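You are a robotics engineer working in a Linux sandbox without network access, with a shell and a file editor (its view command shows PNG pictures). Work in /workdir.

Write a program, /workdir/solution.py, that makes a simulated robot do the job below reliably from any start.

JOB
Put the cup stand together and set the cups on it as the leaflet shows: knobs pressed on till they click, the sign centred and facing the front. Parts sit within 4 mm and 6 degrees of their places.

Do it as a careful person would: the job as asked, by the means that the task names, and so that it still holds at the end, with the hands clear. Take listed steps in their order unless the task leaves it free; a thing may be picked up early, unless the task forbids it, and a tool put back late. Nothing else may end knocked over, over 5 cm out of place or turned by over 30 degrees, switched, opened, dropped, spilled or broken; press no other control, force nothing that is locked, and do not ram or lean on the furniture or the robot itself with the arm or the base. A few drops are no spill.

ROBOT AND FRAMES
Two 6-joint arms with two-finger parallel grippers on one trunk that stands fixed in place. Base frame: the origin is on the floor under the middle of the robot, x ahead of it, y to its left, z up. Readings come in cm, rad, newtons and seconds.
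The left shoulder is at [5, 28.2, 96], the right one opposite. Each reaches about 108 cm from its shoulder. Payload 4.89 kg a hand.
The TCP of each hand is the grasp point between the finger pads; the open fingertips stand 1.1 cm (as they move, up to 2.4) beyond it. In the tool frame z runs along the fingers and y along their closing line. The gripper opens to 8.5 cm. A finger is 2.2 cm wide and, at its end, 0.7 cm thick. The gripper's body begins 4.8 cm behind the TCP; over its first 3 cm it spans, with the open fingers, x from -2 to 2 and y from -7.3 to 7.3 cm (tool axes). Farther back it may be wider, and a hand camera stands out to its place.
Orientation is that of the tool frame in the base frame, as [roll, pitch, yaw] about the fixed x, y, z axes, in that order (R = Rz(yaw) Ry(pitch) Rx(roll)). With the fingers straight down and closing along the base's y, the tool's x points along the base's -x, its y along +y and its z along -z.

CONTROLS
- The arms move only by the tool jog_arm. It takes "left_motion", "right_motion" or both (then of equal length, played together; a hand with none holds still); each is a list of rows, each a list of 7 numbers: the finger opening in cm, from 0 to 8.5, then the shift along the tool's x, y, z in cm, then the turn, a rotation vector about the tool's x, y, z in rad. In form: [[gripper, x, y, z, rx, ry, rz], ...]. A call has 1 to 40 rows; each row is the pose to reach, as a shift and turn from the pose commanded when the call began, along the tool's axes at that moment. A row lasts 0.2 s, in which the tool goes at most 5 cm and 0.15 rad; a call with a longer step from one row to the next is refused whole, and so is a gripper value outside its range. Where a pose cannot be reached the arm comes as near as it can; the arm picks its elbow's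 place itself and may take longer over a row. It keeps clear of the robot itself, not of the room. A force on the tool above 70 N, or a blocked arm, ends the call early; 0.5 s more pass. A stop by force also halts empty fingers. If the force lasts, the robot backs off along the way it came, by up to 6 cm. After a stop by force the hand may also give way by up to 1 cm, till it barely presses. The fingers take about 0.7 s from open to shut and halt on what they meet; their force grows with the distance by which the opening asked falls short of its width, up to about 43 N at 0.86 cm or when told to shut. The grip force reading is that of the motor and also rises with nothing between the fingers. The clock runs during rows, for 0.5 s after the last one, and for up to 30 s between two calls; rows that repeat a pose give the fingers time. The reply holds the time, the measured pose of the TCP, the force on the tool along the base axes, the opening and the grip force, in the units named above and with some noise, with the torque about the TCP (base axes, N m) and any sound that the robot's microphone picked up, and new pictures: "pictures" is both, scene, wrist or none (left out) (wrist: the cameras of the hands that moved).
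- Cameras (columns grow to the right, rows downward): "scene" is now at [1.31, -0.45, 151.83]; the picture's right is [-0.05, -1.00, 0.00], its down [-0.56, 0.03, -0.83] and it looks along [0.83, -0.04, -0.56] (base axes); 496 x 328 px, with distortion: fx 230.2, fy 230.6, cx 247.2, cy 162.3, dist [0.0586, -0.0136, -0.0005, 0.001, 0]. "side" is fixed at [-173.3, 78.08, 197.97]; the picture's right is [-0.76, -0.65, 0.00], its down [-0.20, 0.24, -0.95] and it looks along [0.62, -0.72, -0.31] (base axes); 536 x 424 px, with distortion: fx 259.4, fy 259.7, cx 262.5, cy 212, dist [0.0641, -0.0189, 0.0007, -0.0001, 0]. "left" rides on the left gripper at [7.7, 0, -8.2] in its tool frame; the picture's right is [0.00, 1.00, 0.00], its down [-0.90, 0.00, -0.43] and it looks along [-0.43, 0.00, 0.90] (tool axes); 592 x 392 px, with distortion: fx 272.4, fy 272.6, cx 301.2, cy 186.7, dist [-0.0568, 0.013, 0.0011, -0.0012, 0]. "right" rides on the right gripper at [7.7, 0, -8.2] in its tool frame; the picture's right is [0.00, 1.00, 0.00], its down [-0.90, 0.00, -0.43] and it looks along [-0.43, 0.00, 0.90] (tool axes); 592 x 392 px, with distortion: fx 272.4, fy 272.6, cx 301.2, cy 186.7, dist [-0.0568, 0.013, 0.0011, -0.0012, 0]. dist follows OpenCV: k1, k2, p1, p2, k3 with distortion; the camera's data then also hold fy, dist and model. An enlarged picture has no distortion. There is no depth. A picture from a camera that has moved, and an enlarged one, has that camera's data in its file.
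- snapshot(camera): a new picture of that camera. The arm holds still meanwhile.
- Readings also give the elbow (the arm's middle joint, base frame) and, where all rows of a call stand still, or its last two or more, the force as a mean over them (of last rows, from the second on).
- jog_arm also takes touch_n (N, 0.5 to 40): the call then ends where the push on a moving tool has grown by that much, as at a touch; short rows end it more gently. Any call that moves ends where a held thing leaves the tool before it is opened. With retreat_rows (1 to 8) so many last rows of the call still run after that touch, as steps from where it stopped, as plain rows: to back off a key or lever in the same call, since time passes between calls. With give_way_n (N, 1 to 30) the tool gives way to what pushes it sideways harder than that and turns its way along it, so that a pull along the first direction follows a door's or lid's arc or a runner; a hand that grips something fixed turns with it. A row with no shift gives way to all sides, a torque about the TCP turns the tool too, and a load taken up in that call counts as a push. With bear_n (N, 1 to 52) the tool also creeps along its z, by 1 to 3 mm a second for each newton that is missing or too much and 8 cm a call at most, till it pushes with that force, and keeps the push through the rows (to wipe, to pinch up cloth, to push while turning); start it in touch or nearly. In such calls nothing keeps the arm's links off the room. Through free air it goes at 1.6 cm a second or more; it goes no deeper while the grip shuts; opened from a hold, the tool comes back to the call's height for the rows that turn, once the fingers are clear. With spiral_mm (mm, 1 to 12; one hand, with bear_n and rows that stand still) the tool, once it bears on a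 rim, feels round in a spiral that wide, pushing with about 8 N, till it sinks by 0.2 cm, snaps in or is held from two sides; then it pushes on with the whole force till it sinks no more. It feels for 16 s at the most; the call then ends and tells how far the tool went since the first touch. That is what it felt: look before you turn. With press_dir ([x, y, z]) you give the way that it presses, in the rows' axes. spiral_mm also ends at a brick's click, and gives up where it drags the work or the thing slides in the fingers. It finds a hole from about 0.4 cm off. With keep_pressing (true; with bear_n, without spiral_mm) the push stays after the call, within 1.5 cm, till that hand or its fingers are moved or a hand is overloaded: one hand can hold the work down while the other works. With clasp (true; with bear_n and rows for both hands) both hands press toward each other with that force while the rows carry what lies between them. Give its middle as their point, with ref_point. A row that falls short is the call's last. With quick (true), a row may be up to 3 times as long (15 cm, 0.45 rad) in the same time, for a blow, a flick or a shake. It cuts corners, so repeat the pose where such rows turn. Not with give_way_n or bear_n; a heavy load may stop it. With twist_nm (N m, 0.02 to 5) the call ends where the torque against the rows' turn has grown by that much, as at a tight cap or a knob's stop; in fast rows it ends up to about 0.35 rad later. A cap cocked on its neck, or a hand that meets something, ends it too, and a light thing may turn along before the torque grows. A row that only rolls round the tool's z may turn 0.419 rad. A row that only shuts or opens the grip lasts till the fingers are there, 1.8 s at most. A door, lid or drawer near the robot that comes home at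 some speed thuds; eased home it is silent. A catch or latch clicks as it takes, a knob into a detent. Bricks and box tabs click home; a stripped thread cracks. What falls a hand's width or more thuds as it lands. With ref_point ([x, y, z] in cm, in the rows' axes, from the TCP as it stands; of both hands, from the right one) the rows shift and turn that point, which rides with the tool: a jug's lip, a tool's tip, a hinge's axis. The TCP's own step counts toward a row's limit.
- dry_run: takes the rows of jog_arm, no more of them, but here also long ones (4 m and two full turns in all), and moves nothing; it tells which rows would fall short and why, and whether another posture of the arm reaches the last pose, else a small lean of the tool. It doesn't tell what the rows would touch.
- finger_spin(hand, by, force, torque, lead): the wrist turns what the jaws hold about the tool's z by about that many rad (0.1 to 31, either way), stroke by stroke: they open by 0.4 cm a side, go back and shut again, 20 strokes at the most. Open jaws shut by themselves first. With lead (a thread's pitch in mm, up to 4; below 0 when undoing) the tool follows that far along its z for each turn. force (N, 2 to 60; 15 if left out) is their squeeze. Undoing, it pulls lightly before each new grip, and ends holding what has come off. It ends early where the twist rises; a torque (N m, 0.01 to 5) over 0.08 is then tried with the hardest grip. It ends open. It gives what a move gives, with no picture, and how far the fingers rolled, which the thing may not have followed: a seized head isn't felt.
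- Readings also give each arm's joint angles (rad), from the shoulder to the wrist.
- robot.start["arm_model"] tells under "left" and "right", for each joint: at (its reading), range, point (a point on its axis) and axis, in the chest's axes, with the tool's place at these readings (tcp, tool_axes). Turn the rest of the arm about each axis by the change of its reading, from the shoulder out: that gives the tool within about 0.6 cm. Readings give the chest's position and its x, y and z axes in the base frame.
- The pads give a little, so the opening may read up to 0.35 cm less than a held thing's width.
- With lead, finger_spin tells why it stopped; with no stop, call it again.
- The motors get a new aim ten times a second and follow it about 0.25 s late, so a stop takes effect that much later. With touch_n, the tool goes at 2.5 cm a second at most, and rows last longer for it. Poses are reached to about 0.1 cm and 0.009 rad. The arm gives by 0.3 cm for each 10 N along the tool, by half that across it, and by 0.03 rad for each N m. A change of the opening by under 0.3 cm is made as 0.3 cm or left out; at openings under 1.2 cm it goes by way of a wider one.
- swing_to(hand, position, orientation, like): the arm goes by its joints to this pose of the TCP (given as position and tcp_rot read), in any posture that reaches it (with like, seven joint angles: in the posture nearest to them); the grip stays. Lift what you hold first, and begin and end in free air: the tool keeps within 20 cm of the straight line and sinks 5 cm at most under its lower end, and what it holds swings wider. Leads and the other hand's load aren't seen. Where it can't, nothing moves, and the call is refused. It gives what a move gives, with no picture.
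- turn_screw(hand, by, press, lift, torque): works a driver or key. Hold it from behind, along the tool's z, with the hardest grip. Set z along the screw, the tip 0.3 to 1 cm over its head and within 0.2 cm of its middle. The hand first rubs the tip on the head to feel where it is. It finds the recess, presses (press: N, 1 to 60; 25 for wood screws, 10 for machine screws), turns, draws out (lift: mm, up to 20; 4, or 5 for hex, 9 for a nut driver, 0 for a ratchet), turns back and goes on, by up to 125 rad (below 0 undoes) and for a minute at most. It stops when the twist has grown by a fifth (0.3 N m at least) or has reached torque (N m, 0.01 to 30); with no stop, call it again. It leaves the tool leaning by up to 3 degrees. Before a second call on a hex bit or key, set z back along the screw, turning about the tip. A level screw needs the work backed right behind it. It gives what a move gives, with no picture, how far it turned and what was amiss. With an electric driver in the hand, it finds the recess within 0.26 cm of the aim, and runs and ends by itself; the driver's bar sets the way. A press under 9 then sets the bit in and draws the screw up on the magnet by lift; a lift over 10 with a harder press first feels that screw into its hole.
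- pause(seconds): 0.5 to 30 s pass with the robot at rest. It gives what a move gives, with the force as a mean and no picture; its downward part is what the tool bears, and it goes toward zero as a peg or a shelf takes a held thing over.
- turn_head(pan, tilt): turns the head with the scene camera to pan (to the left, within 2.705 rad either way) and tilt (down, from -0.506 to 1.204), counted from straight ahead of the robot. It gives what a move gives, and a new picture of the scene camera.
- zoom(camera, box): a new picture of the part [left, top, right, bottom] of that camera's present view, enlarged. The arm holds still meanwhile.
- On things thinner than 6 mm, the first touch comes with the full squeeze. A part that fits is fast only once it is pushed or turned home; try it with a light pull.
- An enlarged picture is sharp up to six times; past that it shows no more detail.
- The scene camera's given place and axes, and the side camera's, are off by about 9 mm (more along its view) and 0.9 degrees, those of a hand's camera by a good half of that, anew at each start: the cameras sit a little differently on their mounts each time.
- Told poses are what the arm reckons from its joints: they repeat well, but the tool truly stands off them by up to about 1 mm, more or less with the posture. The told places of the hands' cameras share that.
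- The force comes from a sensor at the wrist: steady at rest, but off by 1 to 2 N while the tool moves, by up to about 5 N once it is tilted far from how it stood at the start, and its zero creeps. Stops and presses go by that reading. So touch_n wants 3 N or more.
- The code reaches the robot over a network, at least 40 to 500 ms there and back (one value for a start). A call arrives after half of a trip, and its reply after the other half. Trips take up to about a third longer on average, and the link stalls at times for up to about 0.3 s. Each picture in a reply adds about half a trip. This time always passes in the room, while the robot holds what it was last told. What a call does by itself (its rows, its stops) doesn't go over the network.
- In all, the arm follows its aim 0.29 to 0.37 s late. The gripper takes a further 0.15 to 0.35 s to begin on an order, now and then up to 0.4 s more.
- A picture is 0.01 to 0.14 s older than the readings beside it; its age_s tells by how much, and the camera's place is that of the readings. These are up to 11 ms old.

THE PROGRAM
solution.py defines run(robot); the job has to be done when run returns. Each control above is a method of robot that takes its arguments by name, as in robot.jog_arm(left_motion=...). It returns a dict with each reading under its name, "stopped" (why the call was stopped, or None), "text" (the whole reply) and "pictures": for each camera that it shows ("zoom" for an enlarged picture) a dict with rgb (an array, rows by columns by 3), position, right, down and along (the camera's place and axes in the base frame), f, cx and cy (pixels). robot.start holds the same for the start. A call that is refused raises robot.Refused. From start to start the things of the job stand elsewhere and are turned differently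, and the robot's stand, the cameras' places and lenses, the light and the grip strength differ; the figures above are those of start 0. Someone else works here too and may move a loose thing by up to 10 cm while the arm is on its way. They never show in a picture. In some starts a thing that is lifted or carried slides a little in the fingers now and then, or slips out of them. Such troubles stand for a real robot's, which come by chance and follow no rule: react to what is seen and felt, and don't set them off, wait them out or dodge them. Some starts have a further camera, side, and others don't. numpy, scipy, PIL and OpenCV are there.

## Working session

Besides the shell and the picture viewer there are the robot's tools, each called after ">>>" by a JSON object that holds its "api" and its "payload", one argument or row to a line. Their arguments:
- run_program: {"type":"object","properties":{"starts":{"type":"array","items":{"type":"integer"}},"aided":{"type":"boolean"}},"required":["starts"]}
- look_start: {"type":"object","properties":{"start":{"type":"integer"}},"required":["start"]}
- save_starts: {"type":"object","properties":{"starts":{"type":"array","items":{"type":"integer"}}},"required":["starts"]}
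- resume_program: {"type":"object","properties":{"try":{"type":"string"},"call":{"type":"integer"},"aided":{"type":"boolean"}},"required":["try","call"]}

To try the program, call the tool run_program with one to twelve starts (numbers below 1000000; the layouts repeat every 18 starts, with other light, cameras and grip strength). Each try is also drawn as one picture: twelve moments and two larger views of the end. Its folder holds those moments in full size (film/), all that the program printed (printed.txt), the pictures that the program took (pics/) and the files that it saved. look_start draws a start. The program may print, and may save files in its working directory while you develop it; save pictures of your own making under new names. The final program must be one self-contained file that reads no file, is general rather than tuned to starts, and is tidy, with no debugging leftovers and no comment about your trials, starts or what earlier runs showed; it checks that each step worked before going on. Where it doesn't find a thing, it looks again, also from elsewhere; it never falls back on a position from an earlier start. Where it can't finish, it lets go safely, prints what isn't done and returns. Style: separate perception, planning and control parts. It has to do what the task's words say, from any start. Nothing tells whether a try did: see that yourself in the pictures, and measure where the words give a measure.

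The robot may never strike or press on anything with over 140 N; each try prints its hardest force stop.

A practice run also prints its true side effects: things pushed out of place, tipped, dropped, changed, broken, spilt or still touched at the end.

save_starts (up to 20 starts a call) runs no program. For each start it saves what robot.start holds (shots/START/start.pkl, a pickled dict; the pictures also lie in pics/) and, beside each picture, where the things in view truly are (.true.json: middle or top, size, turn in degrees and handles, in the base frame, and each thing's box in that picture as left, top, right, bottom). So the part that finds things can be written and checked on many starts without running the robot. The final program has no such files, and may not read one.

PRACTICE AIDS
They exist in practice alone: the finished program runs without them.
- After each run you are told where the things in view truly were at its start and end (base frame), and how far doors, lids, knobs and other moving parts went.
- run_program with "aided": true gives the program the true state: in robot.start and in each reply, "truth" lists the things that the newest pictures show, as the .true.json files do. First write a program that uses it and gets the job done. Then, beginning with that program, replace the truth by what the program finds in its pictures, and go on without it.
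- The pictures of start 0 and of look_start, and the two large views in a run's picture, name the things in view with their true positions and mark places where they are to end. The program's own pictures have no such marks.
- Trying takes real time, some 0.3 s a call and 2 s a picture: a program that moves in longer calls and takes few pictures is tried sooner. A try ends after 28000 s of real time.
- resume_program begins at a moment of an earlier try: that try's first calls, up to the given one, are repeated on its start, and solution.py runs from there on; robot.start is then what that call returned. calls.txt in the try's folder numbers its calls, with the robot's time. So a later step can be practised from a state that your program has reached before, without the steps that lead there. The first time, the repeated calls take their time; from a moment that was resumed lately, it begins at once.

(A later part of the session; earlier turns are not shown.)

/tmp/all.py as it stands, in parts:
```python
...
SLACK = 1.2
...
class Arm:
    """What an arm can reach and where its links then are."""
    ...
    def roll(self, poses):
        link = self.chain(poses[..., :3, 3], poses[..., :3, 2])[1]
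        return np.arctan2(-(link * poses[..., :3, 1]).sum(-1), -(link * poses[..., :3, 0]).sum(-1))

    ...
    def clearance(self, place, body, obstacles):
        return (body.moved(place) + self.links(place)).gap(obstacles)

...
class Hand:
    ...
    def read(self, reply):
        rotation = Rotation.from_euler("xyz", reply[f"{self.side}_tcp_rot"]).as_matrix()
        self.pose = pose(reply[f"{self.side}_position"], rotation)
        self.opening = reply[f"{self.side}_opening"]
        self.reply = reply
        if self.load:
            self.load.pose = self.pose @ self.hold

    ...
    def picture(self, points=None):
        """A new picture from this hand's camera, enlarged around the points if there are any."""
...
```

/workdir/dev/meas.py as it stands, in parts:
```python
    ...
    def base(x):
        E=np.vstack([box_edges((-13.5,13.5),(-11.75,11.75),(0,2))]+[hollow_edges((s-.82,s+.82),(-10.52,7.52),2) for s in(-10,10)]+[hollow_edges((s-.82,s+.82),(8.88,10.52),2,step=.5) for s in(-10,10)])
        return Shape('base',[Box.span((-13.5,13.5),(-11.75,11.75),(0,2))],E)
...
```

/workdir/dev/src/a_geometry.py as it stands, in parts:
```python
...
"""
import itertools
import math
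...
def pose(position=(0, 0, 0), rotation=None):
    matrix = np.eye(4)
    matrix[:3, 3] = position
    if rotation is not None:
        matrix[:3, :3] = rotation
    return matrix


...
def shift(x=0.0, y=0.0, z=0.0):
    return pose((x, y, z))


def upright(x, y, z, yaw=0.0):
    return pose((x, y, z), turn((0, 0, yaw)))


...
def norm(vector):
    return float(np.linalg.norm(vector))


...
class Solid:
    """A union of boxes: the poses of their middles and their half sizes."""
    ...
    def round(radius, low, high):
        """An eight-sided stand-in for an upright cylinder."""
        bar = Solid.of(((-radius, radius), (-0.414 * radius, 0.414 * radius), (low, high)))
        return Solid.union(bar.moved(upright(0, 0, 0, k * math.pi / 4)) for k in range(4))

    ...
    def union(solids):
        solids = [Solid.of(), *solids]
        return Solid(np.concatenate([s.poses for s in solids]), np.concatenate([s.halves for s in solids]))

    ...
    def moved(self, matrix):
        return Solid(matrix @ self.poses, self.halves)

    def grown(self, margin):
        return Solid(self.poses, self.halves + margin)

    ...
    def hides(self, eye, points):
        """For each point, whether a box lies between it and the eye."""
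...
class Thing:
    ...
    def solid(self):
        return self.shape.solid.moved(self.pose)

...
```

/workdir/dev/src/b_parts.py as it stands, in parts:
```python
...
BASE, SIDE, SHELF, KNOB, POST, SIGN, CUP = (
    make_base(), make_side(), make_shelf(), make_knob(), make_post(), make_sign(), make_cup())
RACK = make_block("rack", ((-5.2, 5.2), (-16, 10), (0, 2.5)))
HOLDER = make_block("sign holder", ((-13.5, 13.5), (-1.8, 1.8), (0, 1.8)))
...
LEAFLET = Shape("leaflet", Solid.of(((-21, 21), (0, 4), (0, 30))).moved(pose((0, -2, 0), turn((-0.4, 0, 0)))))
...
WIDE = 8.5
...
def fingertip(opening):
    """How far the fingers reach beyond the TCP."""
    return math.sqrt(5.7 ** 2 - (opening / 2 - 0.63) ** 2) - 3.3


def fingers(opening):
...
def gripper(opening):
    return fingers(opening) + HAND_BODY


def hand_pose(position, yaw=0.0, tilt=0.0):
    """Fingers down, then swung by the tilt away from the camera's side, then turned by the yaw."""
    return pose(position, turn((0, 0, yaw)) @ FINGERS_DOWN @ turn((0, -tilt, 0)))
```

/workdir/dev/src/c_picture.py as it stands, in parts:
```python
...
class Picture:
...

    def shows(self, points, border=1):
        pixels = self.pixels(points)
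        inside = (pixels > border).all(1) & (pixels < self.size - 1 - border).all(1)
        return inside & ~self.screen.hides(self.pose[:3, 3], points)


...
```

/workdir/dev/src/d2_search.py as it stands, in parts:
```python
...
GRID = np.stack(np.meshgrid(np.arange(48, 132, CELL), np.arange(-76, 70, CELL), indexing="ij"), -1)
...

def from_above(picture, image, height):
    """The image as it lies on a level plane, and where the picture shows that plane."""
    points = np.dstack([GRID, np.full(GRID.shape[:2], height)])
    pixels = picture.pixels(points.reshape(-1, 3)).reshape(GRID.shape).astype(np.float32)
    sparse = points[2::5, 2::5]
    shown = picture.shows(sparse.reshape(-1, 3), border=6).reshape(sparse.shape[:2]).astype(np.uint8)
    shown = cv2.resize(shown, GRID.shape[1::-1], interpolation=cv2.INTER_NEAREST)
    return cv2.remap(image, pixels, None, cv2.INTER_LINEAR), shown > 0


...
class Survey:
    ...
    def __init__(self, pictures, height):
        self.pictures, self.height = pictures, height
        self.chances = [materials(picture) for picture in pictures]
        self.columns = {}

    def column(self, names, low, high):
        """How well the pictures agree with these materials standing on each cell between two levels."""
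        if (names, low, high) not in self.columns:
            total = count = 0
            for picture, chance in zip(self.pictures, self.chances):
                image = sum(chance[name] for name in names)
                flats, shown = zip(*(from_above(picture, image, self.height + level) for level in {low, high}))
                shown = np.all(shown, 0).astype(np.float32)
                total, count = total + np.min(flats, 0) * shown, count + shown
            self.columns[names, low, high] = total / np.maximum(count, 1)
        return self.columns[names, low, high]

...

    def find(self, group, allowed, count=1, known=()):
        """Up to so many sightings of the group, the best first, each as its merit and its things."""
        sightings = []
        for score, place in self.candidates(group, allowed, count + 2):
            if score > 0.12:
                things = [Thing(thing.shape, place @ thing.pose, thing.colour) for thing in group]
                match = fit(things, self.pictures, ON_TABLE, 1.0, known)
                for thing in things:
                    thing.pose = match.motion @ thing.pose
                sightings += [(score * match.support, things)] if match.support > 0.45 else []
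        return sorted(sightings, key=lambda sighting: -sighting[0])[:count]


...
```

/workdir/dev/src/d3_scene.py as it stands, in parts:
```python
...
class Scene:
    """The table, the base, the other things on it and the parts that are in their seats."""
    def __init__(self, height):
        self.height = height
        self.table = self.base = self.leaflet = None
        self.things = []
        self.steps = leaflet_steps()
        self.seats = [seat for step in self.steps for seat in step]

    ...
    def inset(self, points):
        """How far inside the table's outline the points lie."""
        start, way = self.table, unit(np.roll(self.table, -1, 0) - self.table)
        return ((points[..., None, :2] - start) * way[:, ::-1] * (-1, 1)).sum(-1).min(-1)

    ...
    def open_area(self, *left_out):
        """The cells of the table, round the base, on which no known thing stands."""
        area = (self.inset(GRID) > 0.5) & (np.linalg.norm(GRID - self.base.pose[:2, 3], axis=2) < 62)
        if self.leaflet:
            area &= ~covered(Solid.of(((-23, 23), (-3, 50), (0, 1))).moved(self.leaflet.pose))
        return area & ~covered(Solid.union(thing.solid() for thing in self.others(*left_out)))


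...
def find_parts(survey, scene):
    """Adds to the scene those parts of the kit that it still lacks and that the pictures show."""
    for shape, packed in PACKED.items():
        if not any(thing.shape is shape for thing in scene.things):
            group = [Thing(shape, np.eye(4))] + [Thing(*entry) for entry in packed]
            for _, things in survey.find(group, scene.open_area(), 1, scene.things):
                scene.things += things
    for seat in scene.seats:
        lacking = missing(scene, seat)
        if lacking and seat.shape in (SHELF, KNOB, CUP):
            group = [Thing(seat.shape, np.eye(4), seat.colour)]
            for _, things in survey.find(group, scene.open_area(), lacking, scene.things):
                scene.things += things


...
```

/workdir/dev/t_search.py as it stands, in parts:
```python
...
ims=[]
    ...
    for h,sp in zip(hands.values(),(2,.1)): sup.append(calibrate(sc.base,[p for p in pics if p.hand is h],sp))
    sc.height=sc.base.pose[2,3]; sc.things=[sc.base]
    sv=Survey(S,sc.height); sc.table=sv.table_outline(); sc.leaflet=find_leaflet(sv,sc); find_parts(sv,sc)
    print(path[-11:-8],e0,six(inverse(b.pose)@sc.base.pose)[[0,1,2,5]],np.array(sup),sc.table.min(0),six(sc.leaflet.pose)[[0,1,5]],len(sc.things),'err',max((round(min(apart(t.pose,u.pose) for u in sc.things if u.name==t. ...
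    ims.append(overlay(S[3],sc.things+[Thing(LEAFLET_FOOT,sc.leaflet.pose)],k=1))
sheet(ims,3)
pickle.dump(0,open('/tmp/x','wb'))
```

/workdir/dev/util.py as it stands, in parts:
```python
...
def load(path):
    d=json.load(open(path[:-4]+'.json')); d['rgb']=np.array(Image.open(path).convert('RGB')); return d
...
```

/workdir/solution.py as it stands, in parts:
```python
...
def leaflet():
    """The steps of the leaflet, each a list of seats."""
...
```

View /tmp/s.png

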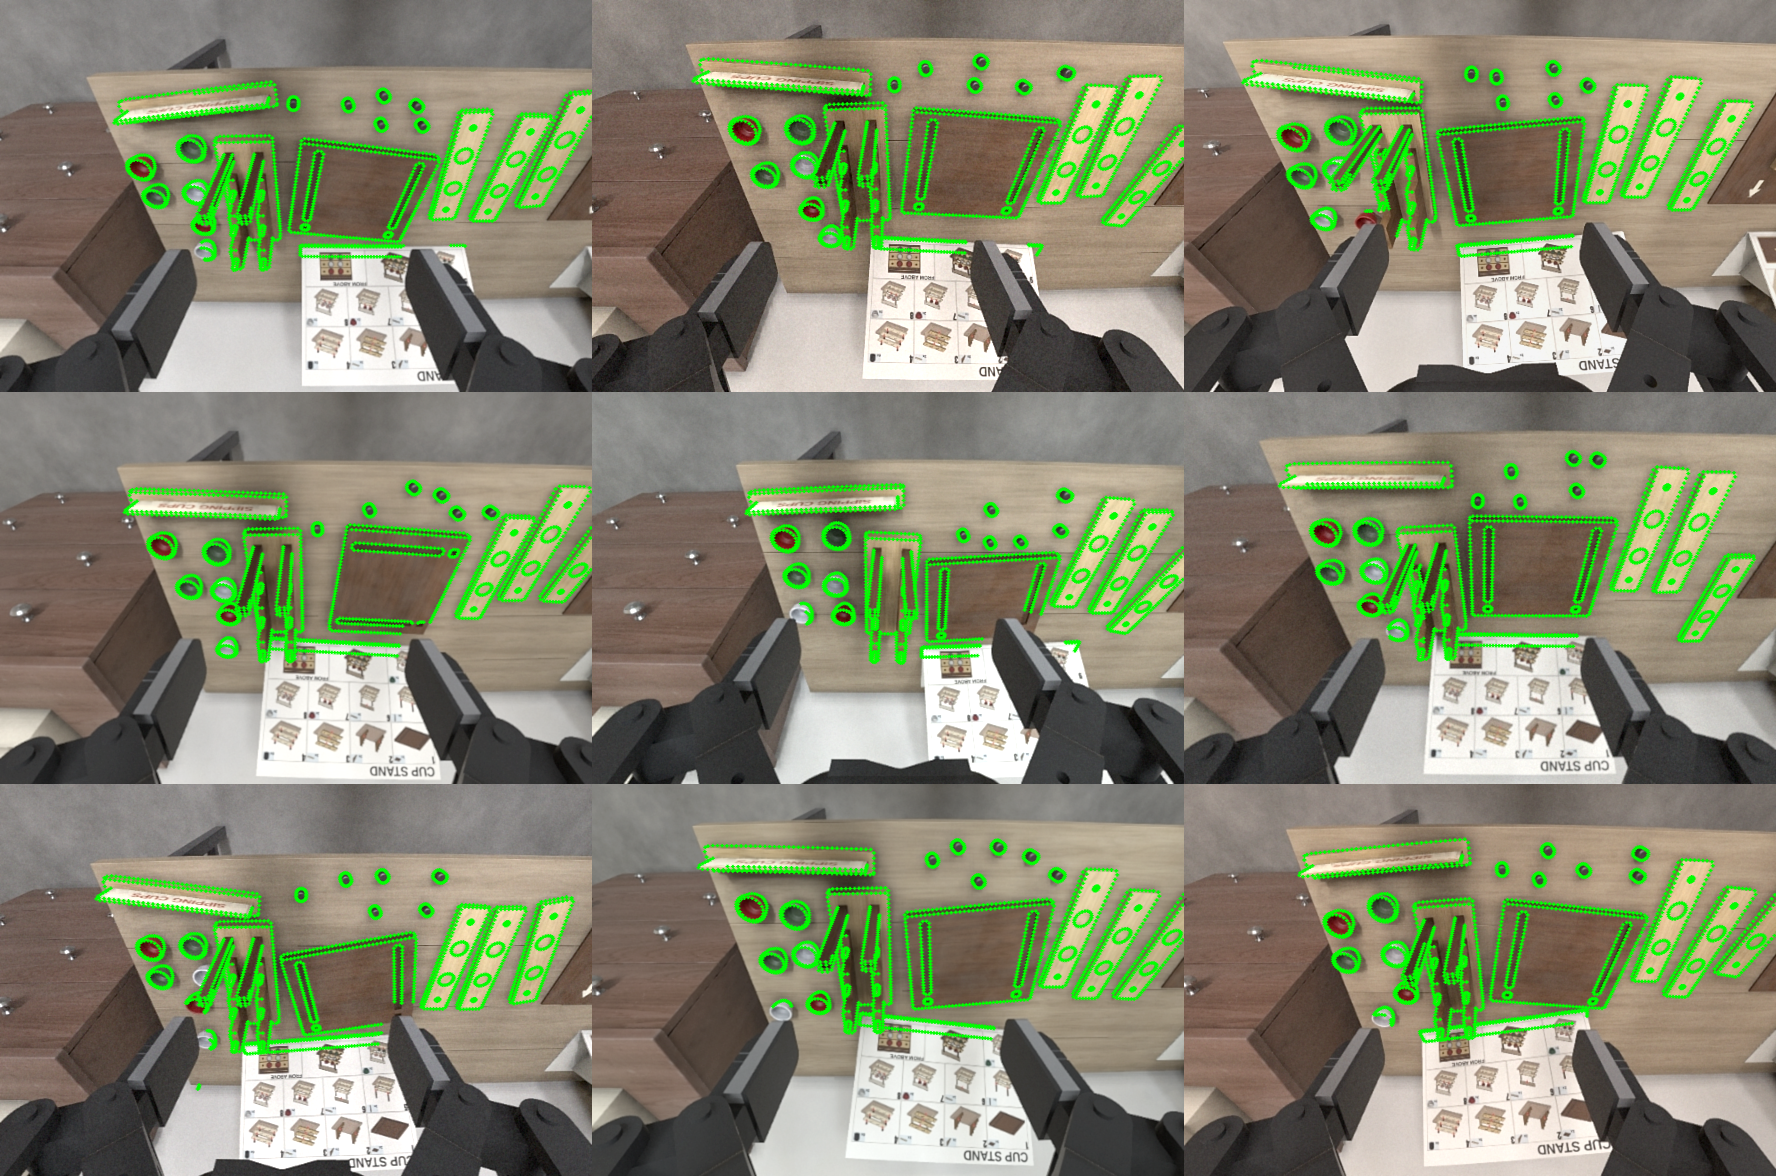

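```bash
cd /workdir && python3 - <<'E'
s=open('dev/src/d2_search.py').read()
s=s.replace('''def from_above(picture, image, height):
    """The image as it lies on a level plane, and where the picture shows that plane."""
    points = np.dstack([GRID, np.full(GRID.shape[:2], height)])
    pixels = picture.pixels(points.reshape(-1, 3)).reshape(GRID.shape).astype(np.float32)
    sparse = points[2::5, 2::5]
    shown = picture.shows(sparse.reshape(-1, 3), border=6).reshape(sparse.shape[:2]).astype(np.uint8)
    shown = cv2.resize(shown, GRID.shape[1::-1], interpolation=cv2.INTER_NEAREST)
    return cv2.remap(image, pixels, None, cv2.INTER_LINEAR), shown > 0
''','''def from_above(picture, image, height, hidden=None):
    """The image as it lies on a level plane, and where the picture shows that plane."""
    points = np.column_stack([GRID.reshape(-1, 2), np.full(GRID[..., 0].size, height)])
    pixels = picture.pixels(points).reshape(GRID.shape).astype(np.float32)
    shown = ~(picture.mask(picture.screen) if hidden is None else hidden)
    return (cv2.remap(image, pixels, None, cv2.INTER_LINEAR),
            cv2.remap(shown.astype(np.uint8), pixels, None, cv2.INTER_NEAREST) > 0)
''')
s=s.replace('''        self.columns = {}

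''','''        self.look_past([])

    def look_past(self, known):
        """From now on, what these things cover in the pictures counts as not seen."""
        screen = Solid.union(thing.shape.screen.moved(thing.pose).grown(0.15) for thing in known)
        self.hidden = [picture.mask(picture.screen + screen) for picture in self.pictures]
        self.known, self.columns = list(known), {}

''')
s=s.replace('''            for picture, chance in zip(self.pictures, self.chances):
                image = sum(chance[name] for name in names)
                flats, shown = zip(*(from_above(picture, image, self.height + level) for level in {low, high}))
                shown = np.all(shown, 0).astype(np.float32)
                total, count = total + np.min(flats, 0) * shown, count + shown
''','''            for picture, chance, hidden in zip(self.pictures, self.chances, self.hidden):
                image = sum(chance[name] for name in names)
                flats, shown = zip(*(from_above(picture, image, self.height + z, hidden) for z in {low, high}))
                weight = np.mean(shown, 0, np.float32)
                total, count = total + np.where(shown, flats, 1).min(0) * weight, count + weight
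''')
s=s.replace("def find(self, group, allowed, count=1, known=()):","def find(self, group, allowed, count=1):").replace("ON_TABLE, 1.0, known)","ON_TABLE, 1.0, self.known)")
open('dev/src/d2_search.py','w').write(s)
s=open('dev/src/c_picture.py').read()
s=s.replace('''    def shows(self, points, border=1):
        pixels = self.pixels(points)
        inside = (pixels > border).all(1) & (pixels < self.size - 1 - border).all(1)
        return inside & ~self.screen.hides(self.pose[:3, 3], points)
''','''    def shows(self, points):
        pixels = self.pixels(points)
        inside = (pixels > 1).all(1) & (pixels < self.size - 2).all(1)
        return inside & ~self.screen.hides(self.pose[:3, 3], points)

    def mask(self, solid):
        """The pixels that a solid in front of the camera covers."""
        mask = np.zeros(self.rgb.shape[:2], np.uint8)
        for corners in solid.corners().reshape(-1, 8, 3):
            if ((corners - self.pose[:3, 3]) @ self.pose[:3, 2]).min() > 0:
                cv2.fillConvexPoly(mask, cv2.convexHull(np.round(self.pixels(corners)).astype(np.int32)), 1)
        return mask > 0
''')
open('dev/src/c_picture.py','w').write(s)
s=open('dev/src/d3_scene.py').read()
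s=s.replace('''            for _, things in survey.find(group, scene.open_area(), 1, scene.things):
                scene.things += things
''','''            for _, things in survey.find(group, scene.open_area()):
                scene.things += things
    survey.look_past([thing for thing in scene.things if thing.shape in (SIDE, POST, SIGN)])
''').replace("lacking, scene.things):","lacking):")
s=s.replace("area = (self.inset(GRID) > 0.5) & (np.linalg.norm(GRID - self.base.pose[:2, 3], axis=2) < 62)","area = (self.inset(GRID) > 0.5) & (np.linalg.norm(GRID - self.centre, axis=2) < 62) & (GRID[..., 0] < 120)")
s=s.replace("self.table = self.base = self.leaflet = None","self.table = self.centre = self.base = self.leaflet = None")
open('dev/src/d3_scene.py','w').write(s)
s=open('dev/t_search.py').read()
s=s.replace("sc.things=[sc.base]","sc.things=[sc.base]; sc.centre=sc.base.pose[:2,3].copy()")
s=s.replace("    ims.append","    OUT[path[-11:-8]]=(sc.table,sc.leaflet.pose,[(t.shape.name,t.pose,t.colour) for t in sc.things])\n    ims.append").replace("ims=[]","ims=[]; OUT={}").replace("pickle.dump(0,open('/tmp/x','wb'))","pickle.dump(OUT,open('/workdir/dev/scenes.pkl','wb'))")
open('dev/t_search.py','w').write(s)
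E
python3 dev/t_search.py 9 | cut -c1-4,70-
cat > dev/src/f1_grips.py <<'E'


# ---- Grips ----

TILTS = np.arange(-5, 6) * 0.15
LIFT_OUT = {SIDE: 2.5, POST: 3.5, SIGN: 2.8}
HOVER = 1.3


@dataclass
class Grip:
    """The tool's pose in a part's frame, the width between the pads there, and how awkward it is."""
    pose: np.ndarray
    width: float
    cost: float

    @property
    def opening(self):
        return min(WIDE, self.width + 1.7)


def pinches(shape):
    """Where an upright part is taken: the point, the tool's yaw, the width, how far the pads go past, a cost."""
    across, along = (math.pi / 2, -math.pi / 2), (0, math.pi)
    if shape is SIDE:
        points = [((0, 4, 8.5), 0), ((0, 4, 9.1), 0.2), ((0, -1.5, 5.2), 1.5)]
        return [(point, yaw, 1.6, 1.8, cost + 3 * (yaw < 0)) for point, cost in points for yaw in across]
    if shape is SHELF:
        return [((x, 0, 0), yaw, 5.6, 0.9, 0.3 * abs(x + 2 * math.cos(yaw))) for x in range(-6, 7, 2) for yaw in along]
    if shape is POST:
        return [((0, 0, z), yaw, 1.6, 1.8, 0.3 * (z - 16) + (yaw in along)) for z in (16.5, 17.5) for yaw in across + along]
    if shape is SIGN:
        return [((x, 0, 3.6), yaw, 0.5, 1.8, 0.25 * abs(x)) for x in range(-6, 7, 2) for yaw in along]
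    if shape is KNOB:
        return [((0, 0, 0), 0, 1.8, 0.9, 0)]
    return [((0, 0, 2.9), 0, 5.0, 1.3, 0)]


@functools.cache
def grips(shape):
    found = []
    for (point, yaw, width, past, cost), tilt in itertools.product(pinches(shape), TILTS):
        point = np.array(point, float)
        point[2] = max(point[2], 0.25 + past * math.cos(tilt) + 1.1 * abs(math.sin(tilt)))
        grip = Grip(hand_pose(point, yaw, tilt) @ shift(z=past - fingertip(width)), width, cost + 5 * abs(tilt - 0.02))
        if gripper(width + 0.8).moved(grip.pose).gap(shape.solid) > 0.25:
            found.append(grip)
    return found


def spins(shape):
    """The turns about the upright axis that leave the part looking the same."""
    return np.array([upright(0, 0, 0, 2 * math.pi * k / shape.symmetry) for k in range(shape.symmetry)])


def strain(arm, poses, rise):
    """How hard it is for the arm to take these poses and to rise from them; infinite where it cannot."""
    slack = np.minimum(arm.slack(poses), arm.slack(shift(z=rise) @ poses))
    return np.where(slack < SLACK, np.inf, 0.6 * np.maximum(5 - slack, 0) + 0.4 * np.abs(arm.roll(poses)))


def tightness(arm, place, body, obstacles, rise):
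    """How tight it is for the hand at this pose and on its way up; infinite where it would touch."""
    if arm.clearance(place, body, obstacles) < 0.12:
        return math.inf
    gap = min(arm.clearance(shift(z=z) @ place, body, obstacles) for z in (1.0, rise))
    return math.inf if gap < 0.3 else 5 * max(1.1 - gap, 0)


@dataclass
class Transfer:
    """A way to take a part and to set it down, with the part's poses at both ends."""
    hand: object
    thing: Thing
    grip: Grip
    start: np.ndarray
    goal: np.ndarray
    cost: float


def best_spin(arm, place, shape, grip, obstacles, rise, budget=math.inf):
    """The easiest of the part's like poses at this place for the grip, and its cost."""
    poses = place @ spins(shape)
    strains = strain(arm, poses @ grip.pose, rise)
    body = gripper(grip.opening) + fingers(grip.width)
    best = None, math.inf
    for k in np.argsort(strains):
        if strains[k] >= min(budget, best[1]):
            break
        cost = strains[k] + tightness(arm, poses[k] @ grip.pose, body, obstacles, rise)
        best = (poses[k], cost) if cost < best[1] else best
    return best


def plan_transfer(scene, hands, things, goal, depth):
    """The easiest way to bring one of the things to the goal, where it goes in so deep; or None."""
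    best = None
    for thing in things:
        obstacles, lift = scene.obstacles(thing), LIFT_OUT.get(thing.shape, 3.0)
        for grip, hand in itertools.product(sorted(grips(thing.shape), key=lambda grip: grip.cost), hands):
            budget = (best.cost if best else math.inf) - grip.cost
            end, setting = best_spin(hand.arm, goal, thing.shape, grip, obstacles, depth + HOVER, budget)
            if setting < budget:
                start, taking = best_spin(hand.arm, thing.pose, thing.shape, grip, obstacles, lift, budget - setting)
                if taking + setting < budget:
                    best = Transfer(hand, thing, grip, start, end, grip.cost + taking + setting)
    return best
E
sed -i 's/^import itertools/import functools\nimport itertools/' dev/src/a_geometry.py
cat >> dev/off.py <<'E'
def load_scenes():
    out={}; names={s.name:s for s in (BASE,SIDE,SHELF,KNOB,POST,SIGN,CUP,RACK,HOLDER)}
    for k,(table,leaf,things) in pickle.load(open('/workdir/dev/scenes.pkl','rb')).items():
        sc=Scene(73.); sc.table=table; sc.leaflet=Thing(LEAFLET,leaf); sc.things=[Thing(names[n],P.copy(),c) for n,P,c in things]; sc.base=sc.things[0]; sc.centre=sc.base.pose[:2,3].copy()
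        for t in sc.things:
            if t.shape is SIGN and t.pose[0,1]<0: t.pose=t.pose@upright(0,0,0,math.pi)
        out[k]=sc
    return out
ARMS=[types.SimpleNamespace(side=s,arm=Arm(s)) for s in('left','right')]
E
cat > /tmp/t.py <<'E'
exec(open('/workdir/dev/off.py').read())
print({s.name:len(grips(s)) for s in (SIDE,SHELF,KNOB,POST,SIGN,CUP)})
sc=Scene(73.); L,R=ARMS
for yaw in (-90,-5):
  print('yaw',yaw,' cols y=-16..8; per cell: side shelf knob post sign cup')
  for x in range(74,92,2):
    line=f'{x} '
    for y in range(-16,9,4):
        B=upright(x,y,73,math.radians(yaw)); cell=''
        for shape,hs in ((SIDE,[R]),(SHELF,[L]),(KNOB,[L,R]),(POST,[R]),(SIGN,[R]),(CUP,[R])):
            G=grips(shape); GP=np.array([g.pose for g in G]); gc=np.array([g.cost for g in G])
            c=max(min((strain(h.arm,(B@s.pose@spins(shape))[:,None]@GP,s.depth+HOVER)+gc).min() for h in hs) for s in sc.seats if s.shape is shape)
            cell+='X' if c>99 else str(min(9,int(c)))
        line+=' '+cell
    print(line)
E
python3 /tmp/t.py
```

```text
100  64. -56.] [109.6    1.2  -91.28] 23 err (0.2, 'white cup') 11.1
101  59.2 -50.8] [108.     0.   -95.29] 23 err (0.18, 'green cup') 11.6
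102  59.2 -60.8] [107.6   -4.   -83.26] 23 err (0.36, 'green cup') 11.5
103  0.98] [ 64.  -51.2] [111.2   -7.2  -95.29] 23 err (0.3, 'green cup') 11.1
104  64. -46.] [112.8   10.   -87.75] 23 err (0.32, 'white cup') 11.1
105  59.2 -56. ] [108.    -8.4  -91.76] 23 err (0.18, 'white cup') 11.5
106  64. -56.] [113.2  -14.8  -83.74] 23 err (0.31, 'green cup') 11.5
107  0.98] [ 59.2 -51.2] [107.2   -6.   -99.79] 23 err (0.29, 'green cup') 11.6
108  59.2 -50.8] [106.   -14.4  -79.25] 23 err (0.31, 'white cup') 11.1
{'side': 58, 'shelf': 146, 'knob': 11, 'post': 88, 'sign': 136, 'cup': 11}
yaw -90  cols y=-16..8; per cell: side shelf knob post sign cup
74  020000 010000 010110 000110 000220 100330 100431
76  030010 020110 010120 010220 000330 100340 200441
78  030120 020120 020230 010230 110340 200451 200551
80  040130 030230 020240 120340 110351 210561 300X72
82  050240 040240 030350 130361 220461 310672 310XX2
84  060260 051360 141371 240471 2305X2 320XX2 421XX2
86  0X13X0 1713X1 1514X1 2515X2 341XX2 331XX2 431XX3
88  1X13X1 1X23X1 2725X2 361XX2 351XX2 451XX3 542XX3
90  1X23X1 2X24X2 2X26X2 3X2XX2 471XX3 562XX3 652XX4
yaw -5  cols y=-16..8; per cell: side shelf knob post sign cup
74  010100 000100 000200 100200 100300 200410 200521
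76  020100 010200 100200 101300 200410 200520 300621
78  020200 110200 101300 201410 301410 301521 401X31
80  120200 221300 211300 301410 301521 401621 501X32
82  231300 321300 311410 412411 502621 501X32 601X42
84  341300 422410 422411 512521 602X22 702X32 702X42
86  542410 532411 622521 612622 712X32 X02X42 X02X53
88  752411 742521 732622 X23X32 X12X42 X12X43 X02X63
90  X62521 X43622 X33X32 X24X32 X23X42 X13X53 X13X74
```

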